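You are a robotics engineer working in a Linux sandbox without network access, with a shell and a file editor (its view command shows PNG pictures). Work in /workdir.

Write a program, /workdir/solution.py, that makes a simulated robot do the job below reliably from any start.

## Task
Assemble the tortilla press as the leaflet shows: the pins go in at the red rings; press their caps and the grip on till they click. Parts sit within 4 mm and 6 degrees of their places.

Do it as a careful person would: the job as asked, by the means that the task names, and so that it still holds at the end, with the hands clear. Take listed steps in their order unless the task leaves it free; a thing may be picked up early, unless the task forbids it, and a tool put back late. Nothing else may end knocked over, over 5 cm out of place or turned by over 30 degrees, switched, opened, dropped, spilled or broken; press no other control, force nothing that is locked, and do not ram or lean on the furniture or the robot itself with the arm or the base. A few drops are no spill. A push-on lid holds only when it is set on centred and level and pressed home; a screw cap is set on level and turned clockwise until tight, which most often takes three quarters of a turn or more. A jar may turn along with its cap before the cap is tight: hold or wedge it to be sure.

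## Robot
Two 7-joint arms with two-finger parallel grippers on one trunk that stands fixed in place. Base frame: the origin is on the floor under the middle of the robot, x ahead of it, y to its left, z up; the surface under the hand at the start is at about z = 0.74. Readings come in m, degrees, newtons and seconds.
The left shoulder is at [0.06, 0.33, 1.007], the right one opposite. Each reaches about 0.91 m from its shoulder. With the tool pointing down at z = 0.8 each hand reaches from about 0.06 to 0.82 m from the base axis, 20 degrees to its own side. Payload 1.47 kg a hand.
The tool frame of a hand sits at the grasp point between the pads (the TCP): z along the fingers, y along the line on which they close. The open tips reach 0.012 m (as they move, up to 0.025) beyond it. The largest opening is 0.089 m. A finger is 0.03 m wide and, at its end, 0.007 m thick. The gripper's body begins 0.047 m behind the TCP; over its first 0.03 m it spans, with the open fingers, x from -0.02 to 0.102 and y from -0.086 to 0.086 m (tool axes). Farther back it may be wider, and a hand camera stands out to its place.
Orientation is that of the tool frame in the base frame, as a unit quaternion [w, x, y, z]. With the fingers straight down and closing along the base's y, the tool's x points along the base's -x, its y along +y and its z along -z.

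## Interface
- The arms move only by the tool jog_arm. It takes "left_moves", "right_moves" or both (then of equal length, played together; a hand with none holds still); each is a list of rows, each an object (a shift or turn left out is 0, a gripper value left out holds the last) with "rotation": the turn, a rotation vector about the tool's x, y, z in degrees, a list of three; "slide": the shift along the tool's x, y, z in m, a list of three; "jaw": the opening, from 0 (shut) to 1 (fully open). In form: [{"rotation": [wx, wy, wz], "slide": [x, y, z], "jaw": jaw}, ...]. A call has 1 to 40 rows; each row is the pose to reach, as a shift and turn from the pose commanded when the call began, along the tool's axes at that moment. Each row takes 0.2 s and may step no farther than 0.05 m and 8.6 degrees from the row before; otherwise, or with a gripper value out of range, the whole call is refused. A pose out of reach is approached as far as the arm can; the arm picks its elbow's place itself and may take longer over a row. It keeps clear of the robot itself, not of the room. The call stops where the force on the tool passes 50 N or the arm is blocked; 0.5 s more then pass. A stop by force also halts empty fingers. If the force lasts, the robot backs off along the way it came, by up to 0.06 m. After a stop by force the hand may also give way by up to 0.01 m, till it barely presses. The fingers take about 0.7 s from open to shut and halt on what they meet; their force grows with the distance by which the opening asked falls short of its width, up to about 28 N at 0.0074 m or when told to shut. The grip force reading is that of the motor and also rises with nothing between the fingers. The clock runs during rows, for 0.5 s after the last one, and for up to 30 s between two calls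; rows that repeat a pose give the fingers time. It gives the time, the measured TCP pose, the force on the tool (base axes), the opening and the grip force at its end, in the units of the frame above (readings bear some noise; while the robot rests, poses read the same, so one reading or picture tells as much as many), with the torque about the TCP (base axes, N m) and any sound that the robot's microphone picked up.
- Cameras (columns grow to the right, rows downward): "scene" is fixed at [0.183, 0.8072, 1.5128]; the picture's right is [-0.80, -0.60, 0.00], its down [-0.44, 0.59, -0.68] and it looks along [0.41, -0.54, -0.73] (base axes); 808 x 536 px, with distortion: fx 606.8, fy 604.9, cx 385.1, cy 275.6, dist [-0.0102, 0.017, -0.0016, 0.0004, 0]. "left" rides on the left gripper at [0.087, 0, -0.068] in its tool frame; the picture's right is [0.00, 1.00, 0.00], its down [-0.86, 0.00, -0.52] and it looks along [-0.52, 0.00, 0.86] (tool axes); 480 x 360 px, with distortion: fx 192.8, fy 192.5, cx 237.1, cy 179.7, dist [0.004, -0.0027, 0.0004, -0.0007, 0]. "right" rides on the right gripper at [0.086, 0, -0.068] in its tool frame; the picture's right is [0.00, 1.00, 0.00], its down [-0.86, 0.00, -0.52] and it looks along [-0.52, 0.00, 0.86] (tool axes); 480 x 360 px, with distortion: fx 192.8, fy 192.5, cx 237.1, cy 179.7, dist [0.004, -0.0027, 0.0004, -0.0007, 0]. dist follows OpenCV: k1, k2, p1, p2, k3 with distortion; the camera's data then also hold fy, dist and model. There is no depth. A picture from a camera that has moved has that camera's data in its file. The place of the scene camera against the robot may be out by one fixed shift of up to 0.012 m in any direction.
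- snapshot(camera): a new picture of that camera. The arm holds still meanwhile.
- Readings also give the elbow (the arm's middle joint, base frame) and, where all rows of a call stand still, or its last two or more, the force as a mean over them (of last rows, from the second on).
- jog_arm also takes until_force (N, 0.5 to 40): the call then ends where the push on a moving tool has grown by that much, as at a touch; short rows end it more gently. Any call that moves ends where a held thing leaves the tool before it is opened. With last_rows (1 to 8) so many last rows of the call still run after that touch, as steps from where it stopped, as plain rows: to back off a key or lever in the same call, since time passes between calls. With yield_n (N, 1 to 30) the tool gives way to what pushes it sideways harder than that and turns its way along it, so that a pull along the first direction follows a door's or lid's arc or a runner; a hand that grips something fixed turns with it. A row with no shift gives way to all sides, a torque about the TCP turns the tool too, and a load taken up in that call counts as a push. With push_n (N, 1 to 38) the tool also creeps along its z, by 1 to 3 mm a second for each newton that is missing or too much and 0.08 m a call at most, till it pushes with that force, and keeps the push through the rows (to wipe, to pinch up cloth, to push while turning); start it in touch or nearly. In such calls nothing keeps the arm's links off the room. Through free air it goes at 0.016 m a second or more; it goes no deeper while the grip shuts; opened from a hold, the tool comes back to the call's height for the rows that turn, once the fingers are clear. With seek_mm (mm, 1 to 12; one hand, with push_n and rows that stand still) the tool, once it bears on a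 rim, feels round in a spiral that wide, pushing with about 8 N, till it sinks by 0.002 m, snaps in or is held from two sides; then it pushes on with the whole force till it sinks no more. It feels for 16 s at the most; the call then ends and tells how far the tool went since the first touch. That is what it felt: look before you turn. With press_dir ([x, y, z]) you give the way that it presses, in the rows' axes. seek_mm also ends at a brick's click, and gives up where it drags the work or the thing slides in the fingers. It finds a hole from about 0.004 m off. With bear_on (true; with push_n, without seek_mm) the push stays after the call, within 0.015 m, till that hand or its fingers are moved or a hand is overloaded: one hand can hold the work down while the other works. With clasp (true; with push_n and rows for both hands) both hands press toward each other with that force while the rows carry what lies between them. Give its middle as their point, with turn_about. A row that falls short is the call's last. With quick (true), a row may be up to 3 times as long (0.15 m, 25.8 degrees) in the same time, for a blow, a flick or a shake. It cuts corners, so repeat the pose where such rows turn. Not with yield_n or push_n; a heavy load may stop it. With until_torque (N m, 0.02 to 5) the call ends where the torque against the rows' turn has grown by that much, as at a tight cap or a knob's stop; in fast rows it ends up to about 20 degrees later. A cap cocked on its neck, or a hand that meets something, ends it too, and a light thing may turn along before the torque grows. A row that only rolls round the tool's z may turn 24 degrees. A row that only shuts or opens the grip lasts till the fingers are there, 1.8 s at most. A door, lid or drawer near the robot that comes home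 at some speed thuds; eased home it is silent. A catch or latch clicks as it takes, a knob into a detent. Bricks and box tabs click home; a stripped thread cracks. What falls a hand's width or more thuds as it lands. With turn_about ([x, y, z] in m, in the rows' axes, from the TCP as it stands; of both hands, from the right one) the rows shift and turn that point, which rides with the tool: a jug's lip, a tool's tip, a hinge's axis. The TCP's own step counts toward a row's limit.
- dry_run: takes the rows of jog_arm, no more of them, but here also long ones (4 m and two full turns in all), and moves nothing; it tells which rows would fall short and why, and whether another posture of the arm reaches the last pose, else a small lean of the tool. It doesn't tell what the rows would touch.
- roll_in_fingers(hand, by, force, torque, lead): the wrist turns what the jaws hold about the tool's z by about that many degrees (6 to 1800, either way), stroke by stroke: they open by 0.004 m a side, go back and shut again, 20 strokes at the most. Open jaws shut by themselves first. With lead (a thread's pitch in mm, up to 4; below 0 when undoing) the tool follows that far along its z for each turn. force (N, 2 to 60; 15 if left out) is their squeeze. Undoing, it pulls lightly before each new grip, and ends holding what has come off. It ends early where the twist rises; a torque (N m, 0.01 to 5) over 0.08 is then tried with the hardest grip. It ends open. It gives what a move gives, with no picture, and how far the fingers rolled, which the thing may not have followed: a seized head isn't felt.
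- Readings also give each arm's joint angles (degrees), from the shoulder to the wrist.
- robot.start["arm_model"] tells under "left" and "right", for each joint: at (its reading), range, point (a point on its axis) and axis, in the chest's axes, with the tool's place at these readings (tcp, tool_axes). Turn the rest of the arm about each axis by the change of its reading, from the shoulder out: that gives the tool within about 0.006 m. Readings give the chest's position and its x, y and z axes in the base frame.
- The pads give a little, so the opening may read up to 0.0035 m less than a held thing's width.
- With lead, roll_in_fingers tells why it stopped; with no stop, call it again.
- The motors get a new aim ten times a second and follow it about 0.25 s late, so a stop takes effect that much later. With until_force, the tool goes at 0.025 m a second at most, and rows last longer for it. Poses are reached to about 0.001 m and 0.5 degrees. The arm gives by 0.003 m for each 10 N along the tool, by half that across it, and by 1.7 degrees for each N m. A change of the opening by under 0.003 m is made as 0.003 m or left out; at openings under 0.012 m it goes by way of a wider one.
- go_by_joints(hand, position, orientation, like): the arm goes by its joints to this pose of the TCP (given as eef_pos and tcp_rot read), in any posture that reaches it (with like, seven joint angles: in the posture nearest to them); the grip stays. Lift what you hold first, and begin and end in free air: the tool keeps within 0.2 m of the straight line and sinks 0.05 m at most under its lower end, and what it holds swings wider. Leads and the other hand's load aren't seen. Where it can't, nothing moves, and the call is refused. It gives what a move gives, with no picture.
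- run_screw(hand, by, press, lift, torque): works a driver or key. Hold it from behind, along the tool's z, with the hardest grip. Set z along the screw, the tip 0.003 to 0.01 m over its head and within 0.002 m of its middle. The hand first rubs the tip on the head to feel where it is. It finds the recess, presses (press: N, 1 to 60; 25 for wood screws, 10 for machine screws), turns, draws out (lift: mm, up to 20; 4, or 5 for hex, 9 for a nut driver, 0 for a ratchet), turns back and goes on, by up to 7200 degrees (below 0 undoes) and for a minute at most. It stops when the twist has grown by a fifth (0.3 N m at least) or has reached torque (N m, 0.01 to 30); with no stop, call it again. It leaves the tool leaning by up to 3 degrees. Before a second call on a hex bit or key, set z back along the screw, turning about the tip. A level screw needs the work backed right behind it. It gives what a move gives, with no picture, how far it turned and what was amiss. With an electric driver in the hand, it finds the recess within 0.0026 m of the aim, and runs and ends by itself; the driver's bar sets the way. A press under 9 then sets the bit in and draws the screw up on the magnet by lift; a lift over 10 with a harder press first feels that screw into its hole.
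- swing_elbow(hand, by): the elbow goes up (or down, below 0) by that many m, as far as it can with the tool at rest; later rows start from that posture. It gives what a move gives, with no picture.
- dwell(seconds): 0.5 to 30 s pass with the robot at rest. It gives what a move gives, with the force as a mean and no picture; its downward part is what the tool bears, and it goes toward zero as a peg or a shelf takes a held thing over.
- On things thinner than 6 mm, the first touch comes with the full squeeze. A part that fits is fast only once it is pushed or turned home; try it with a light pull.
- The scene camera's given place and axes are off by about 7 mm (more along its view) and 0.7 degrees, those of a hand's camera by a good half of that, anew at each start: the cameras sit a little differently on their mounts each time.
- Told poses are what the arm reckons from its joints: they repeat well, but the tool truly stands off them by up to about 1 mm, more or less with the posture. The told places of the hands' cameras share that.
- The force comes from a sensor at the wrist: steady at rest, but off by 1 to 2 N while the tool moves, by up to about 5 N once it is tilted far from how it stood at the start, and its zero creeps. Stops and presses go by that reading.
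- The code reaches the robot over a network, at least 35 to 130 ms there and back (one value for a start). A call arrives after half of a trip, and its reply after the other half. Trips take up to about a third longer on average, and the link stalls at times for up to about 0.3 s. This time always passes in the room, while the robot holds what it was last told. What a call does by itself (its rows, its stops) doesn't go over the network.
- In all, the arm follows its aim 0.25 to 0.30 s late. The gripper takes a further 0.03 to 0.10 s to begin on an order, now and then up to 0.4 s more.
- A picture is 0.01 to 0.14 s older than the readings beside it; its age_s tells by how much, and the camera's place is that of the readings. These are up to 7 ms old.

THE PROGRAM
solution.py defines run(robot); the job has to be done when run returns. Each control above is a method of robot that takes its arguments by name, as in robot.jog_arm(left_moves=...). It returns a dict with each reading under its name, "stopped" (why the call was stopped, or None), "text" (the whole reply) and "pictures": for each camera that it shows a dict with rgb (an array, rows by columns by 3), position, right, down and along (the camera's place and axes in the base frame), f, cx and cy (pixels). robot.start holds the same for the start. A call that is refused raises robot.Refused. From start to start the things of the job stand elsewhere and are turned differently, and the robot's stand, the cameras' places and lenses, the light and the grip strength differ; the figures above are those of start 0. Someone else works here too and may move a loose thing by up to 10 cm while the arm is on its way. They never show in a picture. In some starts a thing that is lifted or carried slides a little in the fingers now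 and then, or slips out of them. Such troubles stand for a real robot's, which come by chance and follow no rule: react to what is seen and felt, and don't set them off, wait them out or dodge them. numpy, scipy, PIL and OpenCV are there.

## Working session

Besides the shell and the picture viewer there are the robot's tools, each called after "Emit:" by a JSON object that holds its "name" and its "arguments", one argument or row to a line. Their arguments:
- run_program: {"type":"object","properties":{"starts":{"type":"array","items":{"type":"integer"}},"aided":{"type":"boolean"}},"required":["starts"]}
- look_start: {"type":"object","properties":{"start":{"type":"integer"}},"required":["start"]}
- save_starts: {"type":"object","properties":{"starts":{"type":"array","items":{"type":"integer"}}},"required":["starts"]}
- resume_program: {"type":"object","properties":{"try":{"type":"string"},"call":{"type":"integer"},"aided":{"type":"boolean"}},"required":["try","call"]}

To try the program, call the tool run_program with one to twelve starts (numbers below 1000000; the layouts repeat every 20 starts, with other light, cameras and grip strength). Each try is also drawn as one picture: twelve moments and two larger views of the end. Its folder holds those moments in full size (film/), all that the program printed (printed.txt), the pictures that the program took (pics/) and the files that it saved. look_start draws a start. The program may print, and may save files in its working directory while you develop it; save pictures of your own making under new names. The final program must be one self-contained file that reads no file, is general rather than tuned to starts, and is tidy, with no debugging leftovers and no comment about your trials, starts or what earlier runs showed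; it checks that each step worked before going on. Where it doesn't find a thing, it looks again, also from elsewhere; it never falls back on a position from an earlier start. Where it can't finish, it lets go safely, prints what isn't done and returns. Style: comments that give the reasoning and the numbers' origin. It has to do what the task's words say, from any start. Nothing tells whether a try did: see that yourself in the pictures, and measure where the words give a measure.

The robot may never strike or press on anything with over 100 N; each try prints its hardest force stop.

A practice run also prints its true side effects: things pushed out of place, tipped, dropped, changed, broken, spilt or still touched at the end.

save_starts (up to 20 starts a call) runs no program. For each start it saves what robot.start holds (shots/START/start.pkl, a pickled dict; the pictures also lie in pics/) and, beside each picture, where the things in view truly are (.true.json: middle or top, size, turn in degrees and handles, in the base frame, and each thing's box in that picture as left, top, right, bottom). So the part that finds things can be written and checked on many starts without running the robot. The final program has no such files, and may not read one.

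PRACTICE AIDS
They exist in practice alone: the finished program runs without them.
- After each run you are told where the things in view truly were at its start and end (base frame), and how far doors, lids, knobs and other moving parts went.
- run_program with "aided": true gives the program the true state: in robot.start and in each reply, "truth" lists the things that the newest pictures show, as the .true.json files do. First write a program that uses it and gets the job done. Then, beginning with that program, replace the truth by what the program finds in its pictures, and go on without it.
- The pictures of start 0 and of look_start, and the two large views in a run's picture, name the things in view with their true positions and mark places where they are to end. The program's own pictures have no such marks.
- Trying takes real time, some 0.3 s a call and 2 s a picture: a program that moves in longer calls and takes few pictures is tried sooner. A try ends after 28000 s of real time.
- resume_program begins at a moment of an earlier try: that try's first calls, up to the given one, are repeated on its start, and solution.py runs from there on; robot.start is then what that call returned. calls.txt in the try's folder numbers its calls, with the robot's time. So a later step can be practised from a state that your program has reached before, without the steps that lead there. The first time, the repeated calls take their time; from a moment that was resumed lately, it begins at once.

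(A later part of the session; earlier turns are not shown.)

```bash
cd /workdir; cat src/d_world.py; cat src/e_arms.py
```

```text
# ------------------------------------------------------------------------------------------- world

CONVINCING = 0.45  # true poses mostly reach an agreement of 0.6 to 0.9, false ones stay under 0.35


class World:
    """Where everything is, as far as the pictures have shown it."""

    def __init__(self):
        pin, cap = pin_kind(), cap_kind()
        self.base, self.lid = Part("base", base_kind()), Part("lid", lid_kind())
        self.lever, self.grip = Part("lever", lever_kind()), Part("grip", grip_kind())
        self.pins, self.caps = [Part("pin", pin) for _ in "12"], [Part("cap", cap) for _ in "12"]
        self.parts = [self.base, self.lid, self.lever, self.grip, *self.pins, *self.caps]
        self.rest = Part("pin rest", rest_kind())
        self.mounted = []  # what rides on the base
        self.room = [(Shape([box((200, 1200), (-800, 1000), (-50, 0))], spacing=1), frame(z=BENCH))]
        self.inland = np.ones(PLAN.shape[:2])  # distance from the edge of the free bench top

    def things(self, *without):
        """The (shape, pose) of the parts and the pin rest, as far as they are known."""
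        return [(part.shape, part.pose) for part in self.parts + [self.rest]
                if part.pose is not None and part not in without]

    def obstacles(self, *without):
        return self.things(*without) + self.room

    def map_room(self, views):
        """Find the bench top and the leaflet that stands on it."""
        def hull_of(mask):
            mask = cv2.morphologyEx(mask.astype(np.uint8), cv2.MORPH_OPEN, np.ones((5, 5), np.uint8))
            contours = cv2.findContours(mask, cv2.RETR_EXTERNAL, cv2.CHAIN_APPROX_SIMPLE)[0]
            return cv2.convexHull(max(contours, key=cv2.contourArea)) if contours else None

        bench = hull_of(plan_view(views, "wood", BENCH)[0] > 0.5)
        if bench is None:
            raise Setback("the bench is not to be seen")
        top = cv2.fillConvexPoly(np.zeros(PLAN.shape[:2], np.uint8), bench, 1)
        # A pipe runs up the back wall and stands 0.08 m into the bench: keep in front of that.
        wall = PLAN[bench[:, 0, 1].max(), 0, 0] - 0.085
        self.room[1:] = [(Shape([box((0, 300), (-800, 1000), (0, 800))], spacing=1), frame(wall, 0, BENCH))]
        sheet = hull_of((plan_view(views, "white", BENCH)[0] > 0.5) & (PLAN[..., 0] > wall - 0.3))
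        if sheet is not None:
            # The leaflet's foot is the longest side of the white patch that faces the robot.
            ends = cv2.approxPolyDP(sheet, 2, True)[:, 0, ::-1] * CELL + PLAN[0, 0]
            sides = [(a, b) for a, b in zip(ends, np.roll(ends, 1, axis=0))
                     if abs(b[0] - a[0]) < 0.6 * abs(b[1] - a[1]) and a[0] + b[0] < 2 * ends[:, 0].mean()]
            if sides:
                a, b = sorted(max(sides, key=lambda side: norm(side[1] - side[0])), key=lambda end: end[1])
                half = norm(b - a) / MM / 2
                span = (min(-half, half - 420) if half < 180 else -half) - 10, max(half, 420 - half) + 10
                # It is an A3 sheet, 265 mm high, that leans back by at least 100 mm.
                wedge = np.vstack([box((0, 250), span, (0,)), box((100, 130), span, (270,))])
                pose = frame(*(a + b) / 2, BENCH, heading(b - a) - 90)
                self.room.append((Shape([wedge], spacing=0.02), pose))
        points = np.dstack([PLAN, np.full(PLAN.shape[:2], BENCH + 0.002)])
        for shape, pose in self.room[1:]:
            top[shape.distance(carry(inv(pose), points)) < 0] = 0
        self.inland = cv2.distanceTransform(np.pad(top, 1), cv2.DIST_L2, 5)[1:-1, 1:-1] * CELL

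    def inland_at(self, points):
        cells = np.clip(cell_of(points).round().astype(int), 0, np.subtract(PLAN.shape[:2], 1))
        return self.inland[cells[..., 0], cells[..., 1]]

    def relief(self, part):
        """The height of what a part could lie on, over the plan."""
        heights = np.full(PLAN.shape[:2], BENCH, np.float32)
        solids = [carry(other.pose, solid) for other in (self.base, self.lid, self.lever)
                  if other.pose is not None and other is not part and not other.hand
                  for solid in other.shape.solids]
        for solid in sorted(solids, key=lambda corners: corners[:, 2].max()):
            outline = cv2.convexHull(cell_of(solid)[:, ::-1].round().astype(np.int32))
            cv2.fillConvexPoly(heights, outline, float(solid[:, 2].max()))
        return heights

    def best_fit(self, part, guesses, views, errors=on_level, count=3):
        """Fit from each guess, in the `count` views that show it best; the best (agreement, pose)."""
        others, results = self.things(part), [(0.0, None)]
        for guess in guesses:
            inside = carry(guess, part.kind.inside)
            worth = [view.shows(inside, others).mean() ** 2 / norm(view.eye - guess[:3, 3]) for view in views]
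            chosen = [views[k] for k in np.argsort(worth)[::-1][:count] if worth[k] > 0]
            if chosen:
                pose = fit_pose(part, guess, errors(guess), chosen, others)
                results.append((agreement(part, pose, chosen, others), pose))
        return max(results, key=lambda result: result[0])

    def search(self, part, views, count=3):
        """Find a loose part anywhere on the bench. Returns whether it was found."""
        kind, family = part.kind, {"grey": "dark"}
        alike = [(other.shape, other.pose) for other in self.parts
                 if other is not part and other.pose is not None
                 and family.get(other.kind.colour, other.kind.colour) == family.get(kind.colour, kind.colour)]
        relief = self.relief(part) if part not in (self.base, self.lid) else np.full(PLAN.shape[:2], BENCH)
        candidates = []
        for rests, height, rectangles in kind.outlines:
            layer = plan_view(views, kind.colour, relief + height * MM, alike)[0]
            for score, cell, yaw in outline_matches(layer, rectangles, self.inland > 0.005, 4):
                candidates.append((score, [frame(*PLAN[cell], relief[cell], yaw + turn) @ rest
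                                           for turn in kind.turns for rest in rests]))
        best = CONVINCING, None
        for score, guesses in sorted(candidates, key=lambda candidate: -candidate[0]):
            if best[1] is not None and score < 0.85 * leading:
                break
            result = self.best_fit(part, guesses, views, count=count)
            if result[0] > best[0] and all(shape.distance(carry(inv(pose), result[1][:3, 3])) > 0
                                           for shape, pose in self.things(part)):
                best, leading = result, score
        part.pose = best[1]
        return part.pose is not None

    def find_rest(self, views):
        """The rest lies under the middle of a pin's shaft, 27 mm to one side."""
        guesses = [frame(*carry(pin.pose, np.array([55, side, 0]) * MM)[:2], BENCH, heading(pin.pose[:, 0]))
                   for pin in self.pins if pin.pose is not None and pin not in self.mounted
                   for side in (27, -27)]
        self.rest.pose = self.best_fit(self.rest, guesses, views)[1]

    def move_base(self, pose):
        change = pose @ inv(self.base.pose)
        for part in [self.base] + self.mounted:
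            if not part.hand:
                part.pose = change @ part.pose


# -------------------------------------------------------------------------------------------- arms

FINGERS_DOWN = np.diag([-1.0, 1, -1, 1])  # with the camera looking along x


def tool_at(place, spin=0.0, lean=(0.0, 0.0)):
    """A tool pose: fingers down, the camera facing `spin`, then leant by a rotation vector's x and y."""
    turn = Rotation.from_rotvec([*lean, 0], degrees=True) * Rotation.from_euler("z", spin, degrees=True)
    return pose_of(place, turn) @ FINGERS_DOWN


def spin_and_lean(tool):
    fingers = tool[:3, 2]
    lean = unit(np.cross(-UP, fingers))[:2] * np.degrees(np.arccos(np.clip(-fingers[2], -1, 1)))
    return heading((inv(tool_at((0, 0, 0), 0, lean)) @ tool)[:, 0] * (1, -1, 1, 1)), lean


def posture(hand, tools):
    """Estimate the shoulder-to-wrist distance and the last joint's angle, with the elbow up.

    Lengths are those of robot.start["arm_model"]: upper arm 0.298, forearm 0.351 with its axis 13
    degrees off that line, and the wrist 0.247 behind the TCP and 0.076 beside the tool's axis.
    """
    axis = tools[..., :3, 2]
    flange = tools[..., :3, 3] - 0.247 * axis - (0.06, 0.33 * SIDE[hand], 1.007)

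    def across(vector):
        return vector - (vector * axis).sum(-1, keepdims=True) * axis

    outward = offset = unit(across(flange))
    for _ in range(3):
        wrist = flange - 0.076 * offset
        span = norm(wrist, axis=-1, keepdims=True)
        bend = np.arccos(np.clip((span ** 2 + 0.351 ** 2 - 0.298 ** 2) / (2 * span * 0.351), -1, 1))
        pitch = np.arcsin(wrist[..., 2:] / span) - bend - np.radians(13)
        forearm = np.concatenate([unit(wrist[..., :2]) * np.cos(pitch), np.sin(pitch)], -1)
        offset = unit(across(forearm) + 0.35 * outward)  # the elbow swings to keep the wrist outward
    roll = np.arctan2((tools[..., :3, 1] * offset).sum(-1), (tools[..., :3, 0] * offset).sum(-1))
    return span[..., 0], SIDE[hand] * np.degrees(roll)


class Arms:
    """The robot's readings and its plain moves."""

    def __init__(self, robot):
        self.robot = robot
        self.tool, self.opening, self.force, self.roll = {}, {}, {}, {}
        self.failed = {hand: [] for hand in SIDE}  # poses that proved out of reach
        self.clicked = False
        self.read(robot.start)

    def read(self, reply):
        for hand in SIDE:
            w, x, y, z = reply[f"{hand}_tcp_rot"]
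            self.tool[hand] = pose_of(reply[f"{hand}_eef_pos"], Rotation.from_quat([x, y, z, w]))
            self.opening[hand] = reply[f"{hand}_width"]
            self.force[hand] = np.array(reply.get(f"{hand}_mean force", reply[f"{hand}_force"]))
            self.roll[hand] = reply[f"{hand}_joint angles"][6]
        self.clicked |= "click" in reply["text"]
        return reply.get("stopped")

    def strain(self, hand, tools):
        """A cost for poses near the end of the reach (0.649) or of the last joint, or far from upright."""
        span, roll = posture(hand, tools)
        lean = np.degrees(np.arccos(np.clip(-tools[..., 2, 2], -1, 1)))
        cost = 1.5 * ramp(span, 0.55, 0.635) ** 2 + ramp(np.abs(roll), 110, 168) ** 2 + 0.4 * (lean / 45) ** 2
        out = (span > 0.635) | (span < 0.27) | (np.abs(roll) > 168) | (lean > 56)
        for pose in self.failed[hand]:
            out |= norm(tools[..., :3, :] - pose[:3], axis=-2) @ (1, 1, 1, 6) < 0.9
        return np.where(out, np.inf, cost)

    def rows(self, hand, poses):
        rows, last = [], np.zeros(3)
        for pose in poses:
            step = untwist(inv(self.tool[hand]) @ pose)
            turn = np.degrees(step[3:])
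            last = min((turn, turn - 360 * unit(turn)), key=lambda option: norm(option - last))
            rows.append({"slide": step[:3].tolist(), "rotation": last.tolist()})
        return rows

    def follow(self, hand, waypoints, opening=None, pace=0.035, **options):
        """Go through the waypoints at `pace` metres a row. Returns why the move stopped, or None."""
        poses, last = [], self.tool[hand]
        for waypoint in waypoints:
            distance, angle = apart(last, waypoint)
            count = int(max(distance / pace, angle / 7.5)) + 1
            poses += [between(last, waypoint, (k + 1) / count) for k in range(count)]
            last = waypoint
        while poses:
            chunk, poses = poses[:30], poses[30:]
            rows = self.rows(hand, chunk + chunk[-1:] * 2)  # repeated rows let the arm settle
            if opening is not None:
                rows[0]["jaw"] = float(np.clip(opening / OPEN, 0, 1))
            stopped = self.read(self.robot.jog_arm(**{f"{hand}_moves": rows}, **options))
            distance, angle = apart(self.tool[hand], chunk[-1])
            if stopped or distance > 0.01 or angle > 5:
                return stopped or "the arm fell short"
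        return None

    def set_jaw(self, hand, opening):
        self.read(self.robot.jog_arm(**{f"{hand}_moves": [{"jaw": float(np.clip(opening / OPEN, 0, 1))}] * 2}))

    def shift_both(self, shifts):
        """Shift each hand by a few millimetres in the base frame, and read the forces at rest."""
        moves = {f"{hand}_moves": [{"slide": (self.tool[hand][:3, :3].T @ shift).tolist()}] * 4
                 for hand, shift in shifts.items()}
        return self.read(self.robot.jog_arm(**moves))

    def reaches(self, hand, waypoints):
        reply = self.robot.dry_run(**{f"{hand}_moves": self.rows(hand, waypoints)})
        return "fall short" not in reply["text"]

    def raise_elbow(self, hand, roll):
        """Take the posture with the elbow up and a little out, leaving the tool where it is."""
        tool = self.tool[hand]
        bearing = -SIDE[hand] * heading(tool[:3, 3] - (0.06, 0.33 * SIDE[hand], 0))
        x, y, z, w = Rotation.from_matrix(tool[:3, :3]).as_quat()
        try:
            self.read(self.robot.go_by_joints(hand=hand, position=tool[:3, 3].tolist(), orientation=[w, x, y, z],
                                              like=[bearing - 20, 20, 25, 100, -10, 75, float(roll)]))
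        except self.robot.Refused:
            pass

    def arc(self, hand, start, goal):
        """Poses from one to the other, spinning the way round that the last joint allows."""
        (spin, lean), (end_spin, end_lean) = spin_and_lean(start), spin_and_lean(goal)
        expected = SIDE[hand] * (posture(hand, goal)[1] - self.roll[hand])
        turn = expected + wrap(end_spin - spin - expected)
        count = int(max(norm(goal[:3, 3] - start[:3, 3]) / 0.03, (abs(turn) + norm(end_lean - lean)) / 13)) + 1
        return [tool_at(start[:3, 3] + share * (goal[:3, 3] - start[:3, 3]), spin + share * turn,
                        lean + share * (end_lean - lean)) for share in np.linspace(0, 1, count + 1)]
```

```bash
cd /workdir; cat dev/build.sh dev/rec.py dev/lib.py dev/t4.py dev/x_survey.py; cat tmp/layouts.txt
```

```text
#!/bin/bash
# build.sh final | dev [experiment]
cd /workdir
if [ "$1" = final ]; then cat src/*.py | grep -v '# DEV$' > solution.py
else cat src/*.py > solution.py; grep -q '^def run' solution.py || echo 'def run(robot): pass' >> solution.py; cat dev/rec.py $2 >> solution.py; fi
python -m py_compile solution.py && wc -l solution.py

# ---- development recorder (not part of the final program)
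import pickle as _pk, time as _tm, traceback as _tb, zlib as _zl
class _Rec:
    def __init__(s,robot): s.r=robot; s.start=robot.start; s.Refused=robot.Refused; s.log=[]
    def __getattr__(s,name):
        def call(**k):
            try: r=getattr(s.r,name)(**k)
            except s.Refused as e: s.log.append((name,k,'REFUSED '+str(e))); print('   REFUSED',name,e); raise
            s.log.append((name,k,r))
            if name=='dry_run':
                if 'every row is in reach' not in r['text']: print('   #',len(s.log),'dry',r['text'][-350:])
            elif name!='snapshot':
                extra=[l for l in r['text'].split('\n') if l and not l.startswith(('time_s','left_','right_','chest','left joints','right joints'))]
                if extra: print('   #',len(s.log),'t',r.get('time_s'),name,' | '.join(extra)[:260])
            return r
        return call
_run=run
def run(robot):
    global _R
    _R=_Rec(robot); t=_tm.time()
    try: (_experiment if '_experiment' in globals() else _run)(_R)
    except Exception: print(_tb.format_exc())
    finally:
        print('calls',len(_R.log),'real',round(_tm.time()-t),'cpu',round(_tm.process_time()))
        open('rec.pkl','wb').write(_zl.compress(_pk.dumps((dict(robot.start),_R.log)),1))
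import sys,glob,pickle,json,os,time
ns={}
def load(upto='z'):
    src=''.join(open(f).read() for f in sorted(glob.glob('/workdir/src/*.py')) if os.path.basename(f)[0]<=upto)
    open('/workdir/tmp/_sol.py','w').write(src); sys.path.insert(0,'/workdir/tmp')
    import _sol; return _sol
def truth(i):
    th={}
    for c in('scene','left','right'):
        for t in json.load(open(f'/workdir/shots/{i%20}/pics/000_{c}.true.json'))['things']: th[t['name'],tuple(t['centre'])]=t
    return list(th.values())
import numpy as np, cv2
def overlay(S,view,things,scale=3,extra=()):
    im=cv2.resize(np.clip(view.image,0,255).astype(np.uint8)[...,::-1],None,fx=scale,fy=scale,interpolation=cv2.INTER_CUBIC)
    for k,(sh,T) in enumerate(things):
        i=S.visible_edges(view,sh,T,[t for j,t in enumerate(things) if j!=k])
        for u in view.pixels(S.carry(T,sh.points[i])): cv2.circle(im,tuple(((u+.5)*scale-.5).round().astype(int)),1,(255,255,0),-1)
    for sh,T in extra:
        for u in view.pixels(S.carry(T,sh.points)): cv2.circle(im,tuple(((u+.5)*scale-.5).round().astype(int)),1,(255,0,255),-1)
    return im
NAMES={'base':'press base','lid':'press lid','lever':'press lever','grip':'lever grip','pin':'hinge pin','cap':'end cap','pin rest':'pin rest'}
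CENTRE={'lid':(0,.02,0),'lever':(0,.014,0),'pin':(.05,0,0)}; YAW={'pin':180,'cap':-99,'grip':-90}
def true_pose(S,name,t):
    z={'pin':.7603,'cap':.7505,'grip':.7525}.get(name,.74)
    return S.frame(*t['centre'][:2],z,t['yaw']+YAW.get(name,0))@S.frame(*-np.array(CENTRE.get(name,(0,0,0))))
def errors(S,w,i):
    out=[]
    for p in w.parts+[w.rest]:
        if p.pose is None: out.append(f'{p.name}:MISSING'); continue
        T=min((true_pose(S,p.name,t) for t in truth(i) if t['name']==NAMES[p.name]),key=lambda T:np.linalg.norm(T[:3,3]-p.pose[:3,3]))
        d=np.linalg.norm(T[:3,3]-p.pose[:3,3])*1000; a=S.wrap(S.heading(p.pose[:,0])-S.heading(T[:,0]))
        if p.name in('cap','grip','pin rest'): a=(a+90)%180-90
        out.append(f'{p.name[-4:]}:{d:.1f}/{a:.0f}'+('!!' if d>5 or abs(a)>(8 if p.name!='cap' else 99) else ''))
    return ' '.join(out)
import zlib
def rec(path): return pickle.loads(zlib.decompress(open(path+'/rec.pkl','rb').read()))
import sys; sys.path.insert(0,'dev')
from lib import *
S=load('e'); globals().update({k:v for k,v in vars(S).items() if not k.startswith('__')})
def tp(s,o): w,x,y,z=s[o+'_tcp_rot']; return pose_of(s[o+'_eef_pos'],Rotation.from_quat([x,y,z,w]))
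for d in sorted(glob.glob('runs/005_*')):
    i=int(d.split('start')[1]); s,log=rec(d); t=time.time(); cams={c:Camera() for c in SIDE}; views=[]; last=s
    for c in SIDE: views.append(View(s['pictures'][c],cams[c],.089,(hand_shape(.089),tp(s,OTHER[c]))))
    for n,k,r in log:
        if n=='jog_arm': last=r
        if n=='snapshot': c=k['camera']; views.append(View(r['pictures'][c],cams[c],.089,(hand_shape(.089),tp(last,OTHER[c]))))
    for c in SIDE: vs=[v for v in views if v.camera is cams[c]]; calibrate_on_fingers(vs); learn_wood(vs)
    o0={c:cams[c].offset.copy() for c in SIDE}
    w=World(); w.map_room(views)
    for p in w.parts[:4]: w.search(p,views,1)
    calibrate_on_parts([p for p in w.parts[:4] if p.pose is not None],views)
    for p in w.parts: w.search(p,views)
    calibrate_on_parts([p for p in w.parts[:6] if p.pose is not None],views)
    w.find_rest(views)
    print(i,f'{time.time()-t:.0f}s',errors(S,w,i),[round(w.best_fit(p,[p.pose],views,count=4)[0],2) for p in w.parts+[w.rest] if p.pose is not None],len(w.room))
    if 0: print('   ',[(untwist(TOLD_MOUNT@inv(o0[c])@cams[c].offset@inv(TOLD_MOUNT))*np.r_[[1000]*3,[57.3]*3]).round(1).tolist() for c in SIDE])
    ims=[overlay(S,v,w.things(),1,w.room[2:]) for v in views]
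    cv2.imwrite(f'tmp/s{i}.png',np.vstack([np.hstack(ims[:4]),np.hstack(ims[4:])]))
    pickle.dump((w,views),open(f'tmp/w{i}.pkl','wb'))
def _experiment(robot):
    arms=Arms(robot)
    def go(h,T):
        path=arms.arc(h,arms.tool[h],T)
        ok=arms.reaches(h,path); s=arms.follow(h,path)
        print(h,ok,s,'est',np.round(posture(h,T),2),robot.log[-1][2][h+'_joint angles'],robot.log[-1][2][h+'_elbow'],np.round(apart(arms.tool[h],T),4))
    for h,stops in (('left',((0.62,0.38,90),(0.60,0.30,180),(0.58,0.25,270))),('right',((0.62,-0.1,-90),(0.64,-0.1,-180),(0.58,-0.03,-270)))):
        for x,y,spin in stops:
            go(h,tool_at((x,y,0.95),spin)); robot.snapshot(camera=h)
        if h=='left': go(h,tool_at((0.4,0.52*SIDE[h],1.0),SIDE[h]*130))
--- 0 [0.4547, 0.2541, 1.0607] [0.4366, -0.154, 1.0094] [0.183  0.8072 1.5128] (536, 808, 3) (360, 480, 3) 192.8
   end cap [0.538, -0.118, 0.751] [0.021, 0.021, 0.02] -14.0 90
   end cap [0.556, -0.019, 0.751] [0.021, 0.021, 0.02] 39.0 90
   hinge pin [0.436, -0.091, 0.76] [0.021, 0.021, 0.116] -94.0 90
   hinge pin [0.49, -0.095, 0.76] [0.021, 0.021, 0.116] -94.0 90
   lever grip [0.673, 0.001, 0.752] [0.025, 0.025, 0.07] -65.0 90
   pin rest [0.463, -0.088, 0.75] [0.06, 0.084, 0.021] -94.0 0
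   press base [0.634, 0.201, 0.796] [0.19, 0.274, 0.111] -89.0 0
   press lever [0.732, 0.071, 0.754] [0.036, 0.028, 0.223] -90.0 90
   press lid [0.585, 0.478, 0.763] [0.19, 0.23, 0.047] -24.0 0
--- 1 [0.4363, 0.1546, 1.012] [0.4228, -0.1897, 1.0314] [0.0326 0.714  1.3729] (536, 808, 3) (360, 480, 3) 192.8
   end cap [0.606, -0.226, 0.751] [0.021, 0.021, 0.02] 29.0 90
   end cap [0.657, -0.133, 0.751] [0.021, 0.021, 0.02] 40.0 90
   hinge pin [0.467, -0.182, 0.76] [0.021, 0.021, 0.116] -108.0 90
   hinge pin [0.518, -0.199, 0.76] [0.021, 0.021, 0.116] -108.0 90
   lever grip [0.73, -0.128, 0.752] [0.025, 0.025, 0.07] -93.0 90
   pin rest [0.494, -0.186, 0.75] [0.06, 0.084, 0.021] -108.0 0
   press base [0.558, 0.111, 0.796] [0.19, 0.274, 0.111] 83.0 0
   press lever [0.584, -0.052, 0.754] [0.036, 0.028, 0.223] -89.0 90
   press lid [0.643, 0.384, 0.763] [0.19, 0.23, 0.047] -18.0 0
--- 2 [0.4296, 0.1718, 1.0638] [0.4437, -0.1323, 1.0547] [0.1297 0.7075 1.5361] (536, 808, 3) (360, 480, 3) 192.8
   end cap [0.703, -0.077, 0.751] [0.021, 0.021, 0.02] 8.0 90
   end cap [0.844, -0.135, 0.751] [0.021, 0.021, 0.02] 21.0 90
   hinge pin [0.507, -0.082, 0.76] [0.021, 0.021, 0.116] -103.0 90
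   hinge pin [0.56, -0.094, 0.76] [0.021, 0.021, 0.116] -103.0 90
   lever grip [0.64, -0.1, 0.752] [0.025, 0.025, 0.07] -63.0 90
   pin rest [0.534, -0.083, 0.75] [0.06, 0.084, 0.021] -103.0 0
   press base [0.601, 0.152, 0.796] [0.19, 0.274, 0.111] -96.0 0
   press lever [0.659, 0.005, 0.754] [0.036, 0.028, 0.223] -90.0 90
   press lid [0.651, 0.418, 0.763] [0.19, 0.23, 0.047] 61.0 0
--- 3 [0.3867, 0.0641, 1.0838] [0.4061, -0.2222, 1.0939] [0.1143 0.5598 1.5924] (536, 808, 3) (360, 480, 3) 192.8
   end cap [0.704, -0.269, 0.751] [0.021, 0.021, 0.02] 0.0 90
   end cap [0.731, -0.208, 0.751] [0.021, 0.021, 0.02] 40.0 90
   hinge pin [0.475, -0.19, 0.76] [0.021, 0.021, 0.116] -87.0 90
   hinge pin [0.529, -0.188, 0.76] [0.021, 0.021, 0.116] -87.0 90
   lever grip [0.597, -0.058, 0.752] [0.025, 0.025, 0.07] -82.0 90
   pin rest [0.502, -0.184, 0.75] [0.06, 0.084, 0.021] -87.0 0
   press base [0.584, 0.074, 0.796] [0.19, 0.274, 0.111] -91.0 0
   press lever [0.674, -0.118, 0.754] [0.036, 0.028, 0.223] -94.0 90
   press lid [0.586, 0.352, 0.763] [0.19, 0.23, 0.047] -112.0 0
--- 4 [0.422, 0.1909, 1.0537] [0.3525, -0.1713, 1.0967] [0.0236 0.768  1.3959] (536, 808, 3) (360, 480, 3) 192.8
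   end cap [0.604, -0.09, 0.751] [0.021, 0.021, 0.02] 14.0 90
   end cap [0.662, -0.193, 0.751] [0.021, 0.021, 0.02] -16.0 90
   hinge pin [0.454, -0.125, 0.76] [0.021, 0.021, 0.116] -81.0 90
   hinge pin [0.508, -0.116, 0.76] [0.021, 0.021, 0.116] -81.0 90
   lever grip [0.69, -0.084, 0.752] [0.025, 0.025, 0.07] -110.0 90
   pin rest [0.48, -0.116, 0.75] [0.06, 0.084, 0.021] -81.0 0
   press base [0.557, 0.158, 0.796] [0.19, 0.274, 0.111] -87.0 0
   press lever [0.668, 0.004, 0.754] [0.036, 0.028, 0.223] -94.0 90
   press lid [0.584, 0.439, 0.763] [0.19, 0.23, 0.047] -55.0 0
--- 5 [0.4463, 0.2879, 1.0432] [0.4867, -0.1163, 0.9983] [0.2242 0.8487 1.5015] (536, 808, 3) (360, 480, 3) 192.8
   end cap [0.645, 0.006, 0.751] [0.021, 0.021, 0.02] 42.0 90
   end cap [0.662, -0.075, 0.751] [0.021, 0.021, 0.02] 3.0 90
   hinge pin [0.498, 0.012, 0.76] [0.021, 0.021, 0.116] -95.0 90
   hinge pin [0.552, 0.008, 0.76] [0.021, 0.021, 0.116] -95.0 90
   lever grip [0.803, 0.012, 0.752] [0.025, 0.025, 0.07] -114.0 90
   pin rest [0.525, 0.015, 0.75] [0.06, 0.084, 0.021] -95.0 0
   press base [0.608, 0.303, 0.796] [0.19, 0.274, 0.111] -80.0 0
   press lever [0.749, 0.113, 0.754] [0.036, 0.028, 0.223] -94.0 90
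   press lid [0.574, 0.57, 0.763] [0.19, 0.23, 0.047] 1.0 0
--- 6 [0.3666, 0.1386, 1.0778] [0.3685, -0.1328, 1.0853] [0.1495 0.8784 1.39  ] (536, 808, 3) (360, 480, 3) 192.8
   end cap [0.583, -0.093, 0.751] [0.021, 0.021, 0.02] 28.0 90
   end cap [0.726, -0.171, 0.751] [0.021, 0.021, 0.02] 13.0 90
   hinge pin [0.528, -0.168, 0.76] [0.021, 0.021, 0.116] -104.0 90
   hinge pin [0.58, -0.181, 0.76] [0.021, 0.021, 0.116] -104.0 90
   lever grip [0.766, -0.111, 0.752] [0.025, 0.025, 0.07] -84.0 90
   pin rest [0.556, -0.17, 0.75] [0.06, 0.084, 0.021] -104.0 0
   press base [0.639, 0.146, 0.796] [0.19, 0.274, 0.111] -86.0 0
   press lever [0.625, -0.001, 0.754] [0.036, 0.028, 0.223] -86.0 90
   press lid [0.626, 0.448, 0.763] [0.19, 0.23, 0.047] 146.0 0
--- 7 [0.4483, 0.2453, 1.0313] [0.4232, -0.1866, 1.0598] [0.1359 0.8439 1.4781] (536, 808, 3) (360, 480, 3) 192.8
   end cap [0.606, -0.142, 0.751] [0.021, 0.021, 0.02] -17.0 90
   end cap [0.705, -0.144, 0.751] [0.021, 0.021, 0.02] 9.0 90
   hinge pin [0.479, -0.1, 0.76] [0.021, 0.021, 0.116] -74.0 90
   hinge pin [0.531, -0.086, 0.76] [0.021, 0.021, 0.116] -74.0 90
   lever grip [0.771, -0.044, 0.752] [0.025, 0.025, 0.07] -87.0 90
   pin rest [0.503, -0.088, 0.75] [0.06, 0.084, 0.021] -74.0 0
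   press base [0.606, 0.204, 0.796] [0.19, 0.274, 0.111] -94.0 0
   press lever [0.717, 0.041, 0.754] [0.036, 0.028, 0.223] -80.0 90
   press lid [0.627, 0.501, 0.763] [0.19, 0.23, 0.047] -19.0 0
--- 8 [0.3792, 0.0972, 1.0884] [0.4923, -0.2566, 1.0167] [0.2933 0.815  1.4371] (536, 808, 3) (360, 480, 3) 192.8
   end cap [0.544, -0.206, 0.751] [0.021, 0.021, 0.02] -21.0 90
   end cap [0.596, -0.159, 0.751] [0.021, 0.021, 0.02] 34.0 90
   hinge pin [0.422, -0.184, 0.76] [0.021, 0.021, 0.116] -104.0 90
   hinge pin [0.474, -0.197, 0.76] [0.021, 0.021, 0.116] -104.0 90
   lever grip [0.682, -0.136, 0.752] [0.025, 0.025, 0.07] -107.0 90
   pin rest [0.449, -0.185, 0.75] [0.06, 0.084, 0.021] -104.0 0
   press base [0.519, 0.132, 0.796] [0.19, 0.274, 0.111] -178.0 0
   press lever [0.612, -0.051, 0.754] [0.036, 0.028, 0.223] -94.0 90
   press lid [0.538, 0.407, 0.763] [0.19, 0.23, 0.047] -179.0 0
--- 9 [0.4239, 0.1857, 1.0449] [0.3605, -0.1519, 1.0878] [0.174  0.697  1.5445] (536, 808, 3) (360, 480, 3) 192.8
   end cap [0.548, -0.054, 0.751] [0.021, 0.021, 0.02] 33.0 90
   end cap [0.657, -0.18, 0.751] [0.021, 0.021, 0.02] 40.0 90
   hinge pin [0.459, -0.168, 0.76] [0.021, 0.021, 0.116] -80.0 90
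   hinge pin [0.512, -0.158, 0.76] [0.021, 0.021, 0.116] -80.0 90
   lever grip [0.642, -0.11, 0.752] [0.025, 0.025, 0.07] -99.0 90
   pin rest [0.485, -0.158, 0.75] [0.06, 0.084, 0.021] -80.0 0
   press base [0.599, 0.154, 0.796] [0.19, 0.274, 0.111] -87.0 0
   press lever [0.528, 0.001, 0.754] [0.036, 0.028, 0.223] -92.0 90
   press lid [0.548, 0.435, 0.763] [0.19, 0.23, 0.047] 154.0 0
--- 10 [0.4384, 0.1504, 1.0351] [0.3594, -0.1561, 1.0848] [0.0354 0.6893 1.4278] (536, 808, 3) (360, 480, 3) 192.8
   end cap [0.68, -0.166, 0.751] [0.021, 0.021, 0.02] -3.0 90
   end cap [0.781, -0.158, 0.751] [0.021, 0.021, 0.02] 4.0 90
   hinge pin [0.47, -0.19, 0.76] [0.021, 0.021, 0.116] -103.0 90
   hinge pin [0.522, -0.202, 0.76] [0.021, 0.021, 0.116] -103.0 90
   lever grip [0.597, -0.128, 0.752] [0.025, 0.025, 0.07] -95.0 90
   pin rest [0.497, -0.191, 0.75] [0.06, 0.084, 0.021] -103.0 0
   press base [0.611, 0.138, 0.796] [0.19, 0.274, 0.111] -91.0 0
   press lever [0.636, -0.062, 0.754] [0.036, 0.028, 0.223] -87.0 90
   press lid [0.616, 0.41, 0.763] [0.19, 0.23, 0.047] 130.0 0
--- 11 [0.4031, 0.2276, 1.0918] [0.4232, -0.1861, 1.0812] [ 0.0731 -0.3264  1.5283] (536, 808, 3) (360, 480, 3) 192.8
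   end cap [0.597, -0.178, 0.751] [0.021, 0.021, 0.02] 9.0 90
   end cap [0.642, -0.074, 0.751] [0.021, 0.021, 0.02] 49.0 90
   hinge pin [0.468, -0.185, 0.76] [0.021, 0.021, 0.116] -57.0 90
   hinge pin [0.514, -0.156, 0.76] [0.021, 0.021, 0.116] -57.0 90
   lever grip [0.743, -0.078, 0.752] [0.025, 0.025, 0.07] -56.0 90
   pin rest [0.488, -0.166, 0.75] [0.06, 0.084, 0.021] -57.0 0
   press base [0.604, 0.168, 0.796] [0.19, 0.274, 0.111] -83.0 0
   press lever [0.548, 0.002, 0.754] [0.036, 0.028, 0.223] -98.0 90
   press lid [0.581, 0.457, 0.763] [0.19, 0.23, 0.047] 83.0 0
--- 12 [0.4438, 0.1306, 1.0182] [0.3939, -0.2428, 1.0679] [0.2005 1.1421 1.5456] (536, 808, 3) (360, 480, 3) 192.8
   end cap [0.697, -0.245, 0.751] [0.021, 0.021, 0.02] -16.0 90
   end cap [0.699, -0.116, 0.751] [0.021, 0.021, 0.02] -19.0 90
   hinge pin [0.531, -0.214, 0.76] [0.021, 0.021, 0.116] -95.0 90
   hinge pin [0.584, -0.218, 0.76] [0.021, 0.021, 0.116] -95.0 90
   lever grip [0.844, -0.078, 0.752] [0.025, 0.025, 0.07] -80.0 90
   pin rest [0.558, -0.211, 0.75] [0.06, 0.084, 0.021] -95.0 0
   press base [0.594, 0.098, 0.796] [0.19, 0.274, 0.111] -91.0 0
   press lever [0.674, -0.066, 0.754] [0.036, 0.028, 0.223] -90.0 90
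   press lid [0.618, 0.39, 0.763] [0.19, 0.23, 0.047] 133.0 0
--- 13 [0.3534, 0.1684, 1.0974] [0.4389, -0.1466, 1.0056] [0.1037 1.0895 1.6962] (536, 808, 3) (360, 480, 3) 192.8
   end cap [0.597, -0.074, 0.751] [0.021, 0.021, 0.02] 14.0 90
   end cap [0.634, -0.14, 0.751] [0.021, 0.021, 0.02] -18.0 90
   hinge pin [0.475, -0.101, 0.76] [0.021, 0.021, 0.116] -103.0 90
   hinge pin [0.528, -0.113, 0.76] [0.021, 0.021, 0.116] -103.0 90
   lever grip [0.694, -0.083, 0.752] [0.025, 0.025, 0.07] -118.0 90
   pin rest [0.503, -0.102, 0.75] [0.06, 0.084, 0.021] -103.0 0
   press base [0.63, 0.173, 0.796] [0.19, 0.274, 0.111] -105.0 0
   press lever [0.675, -0.009, 0.754] [0.036, 0.028, 0.223] -85.0 90
   press lid [0.559, 0.465, 0.763] [0.19, 0.23, 0.047] 38.0 0
--- 14 [0.4246, 0.1848, 1.0227] [0.4239, -0.1857, 1.0324] [0.1707 0.845  1.3784] (536, 808, 3) (360, 480, 3) 192.8
   end cap [0.624, -0.061, 0.751] [0.021, 0.021, 0.02] 19.0 90
   end cap [0.633, -0.2, 0.751] [0.021, 0.021, 0.02] 19.0 90
   hinge pin [0.494, -0.093, 0.76] [0.021, 0.021, 0.116] -95.0 90
   hinge pin [0.548, -0.097, 0.76] [0.021, 0.021, 0.116] -95.0 90
   lever grip [0.702, -0.069, 0.752] [0.025, 0.025, 0.07] -105.0 90
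   pin rest [0.521, -0.09, 0.75] [0.06, 0.084, 0.021] -95.0 0
   press base [0.616, 0.18, 0.796] [0.19, 0.274, 0.111] 84.0 0
   press lever [0.727, 0.01, 0.754] [0.036, 0.028, 0.223] -86.0 90
   press lid [0.596, 0.444, 0.763] [0.19, 0.23, 0.047] -94.0 0
--- 15 [0.4554, 0.2362, 1.0942] [0.3748, -0.1122, 1.0676] [0.2542 1.2347 1.5765] (536, 808, 3) (360, 480, 3) 192.8
   end cap [0.602, -0.156, 0.751] [0.021, 0.021, 0.02] 10.0 90
   end cap [0.775, -0.142, 0.751] [0.021, 0.021, 0.02] -19.0 90
   hinge pin [0.462, -0.098, 0.76] [0.021, 0.021, 0.116] -126.0 90
   hinge pin [0.506, -0.13, 0.76] [0.021, 0.021, 0.116] -126.0 90
   lever grip [0.625, -0.093, 0.752] [0.025, 0.025, 0.07] -65.0 90
   pin rest [0.487, -0.11, 0.75] [0.06, 0.084, 0.021] -126.0 0
   press base [0.612, 0.175, 0.796] [0.19, 0.274, 0.111] -77.0 0
   press lever [0.719, 0.009, 0.754] [0.036, 0.028, 0.223] -93.0 90
   press lid [0.595, 0.473, 0.763] [0.19, 0.23, 0.047] 99.0 0
--- 16 [0.4136, 0.2079, 1.0732] [0.4374, -0.1513, 1.0028] [0.3902 0.9485 1.4197] (536, 808, 3) (360, 480, 3) 192.8
   end cap [0.549, -0.188, 0.751] [0.021, 0.021, 0.02] 3.0 90
   end cap [0.61, -0.092, 0.751] [0.021, 0.021, 0.02] 28.0 90
   hinge pin [0.431, -0.151, 0.76] [0.021, 0.021, 0.116] -67.0 90
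   hinge pin [0.48, -0.129, 0.76] [0.021, 0.021, 0.116] -67.0 90
   lever grip [0.747, -0.085, 0.752] [0.025, 0.025, 0.07] -114.0 90
   pin rest [0.453, -0.135, 0.75] [0.06, 0.084, 0.021] -67.0 0
   press base [0.601, 0.182, 0.796] [0.19, 0.274, 0.111] -93.0 0
   press lever [0.637, -0.016, 0.754] [0.036, 0.028, 0.223] -87.0 90
   press lid [0.527, 0.45, 0.763] [0.19, 0.23, 0.047] -11.0 0
--- 17 [0.3629, 0.1478, 1.0914] [0.4168, -0.2004, 1.0607] [0.1378 1.0087 1.7346] (536, 808, 3) (360, 480, 3) 192.8
   end cap [0.662, -0.054, 0.751] [0.021, 0.021, 0.02] 10.0 90
   end cap [0.669, -0.166, 0.751] [0.021, 0.021, 0.02] 34.0 90
   hinge pin [0.527, -0.109, 0.76] [0.021, 0.021, 0.116] -112.0 90
   hinge pin [0.577, -0.129, 0.76] [0.021, 0.021, 0.116] -112.0 90
   lever grip [0.818, -0.035, 0.752] [0.025, 0.025, 0.07] -86.0 90
   pin rest [0.553, -0.115, 0.75] [0.06, 0.084, 0.021] -112.0 0
   press base [0.659, 0.172, 0.796] [0.19, 0.274, 0.111] -86.0 0
   press lever [0.635, 0.016, 0.754] [0.036, 0.028, 0.223] -87.0 90
   press lid [0.604, 0.44, 0.763] [0.19, 0.23, 0.047] -132.0 0
--- 18 [0.425, 0.1829, 1.0575] [0.486, -0.2381, 1.0107] [0.4225 0.9687 1.4011] (536, 808, 3) (360, 480, 3) 192.8
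   end cap [0.639, -0.129, 0.751] [0.021, 0.021, 0.02] -25.0 90
   end cap [0.663, -0.182, 0.751] [0.021, 0.021, 0.02] 13.0 90
   hinge pin [0.519, -0.131, 0.76] [0.021, 0.021, 0.116] -115.0 90
   hinge pin [0.568, -0.154, 0.76] [0.021, 0.021, 0.116] -115.0 90
   lever grip [0.829, 0.045, 0.752] [0.025, 0.025, 0.07] -64.0 90
   pin rest [0.546, -0.138, 0.75] [0.06, 0.084, 0.021] -115.0 0
   press base [0.631, 0.155, 0.796] [0.19, 0.274, 0.111] -94.0 0
   press lever [0.634, -0.012, 0.754] [0.036, 0.028, 0.223] -97.0 90
   press lid [0.618, 0.438, 0.763] [0.19, 0.23, 0.047] -1.0 0
--- 19 [0.4256, 0.1808, 1.0728] [0.3927, -0.2447, 1.0705] [0.2789 1.0573 1.7546] (536, 808, 3) (360, 480, 3) 192.8
   end cap [0.571, -0.238, 0.751] [0.021, 0.021, 0.02] 26.0 90
   end cap [0.621, -0.251, 0.751] [0.021, 0.021, 0.02] 42.0 90
   hinge pin [0.533, -0.151, 0.76] [0.021, 0.021, 0.116] -84.0 90
   hinge pin [0.586, -0.145, 0.76] [0.021, 0.021, 0.116] -84.0 90
   lever grip [0.673, -0.139, 0.752] [0.025, 0.025, 0.07] -77.0 90
   pin rest [0.559, -0.143, 0.75] [0.06, 0.084, 0.021] -84.0 0
   press base [0.66, 0.096, 0.796] [0.19, 0.274, 0.111] -91.0 0
   press lever [0.649, -0.045, 0.754] [0.036, 0.028, 0.223] -92.0 90
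   press lid [0.606, 0.394, 0.763] [0.19, 0.23, 0.047] -59.0 0
```

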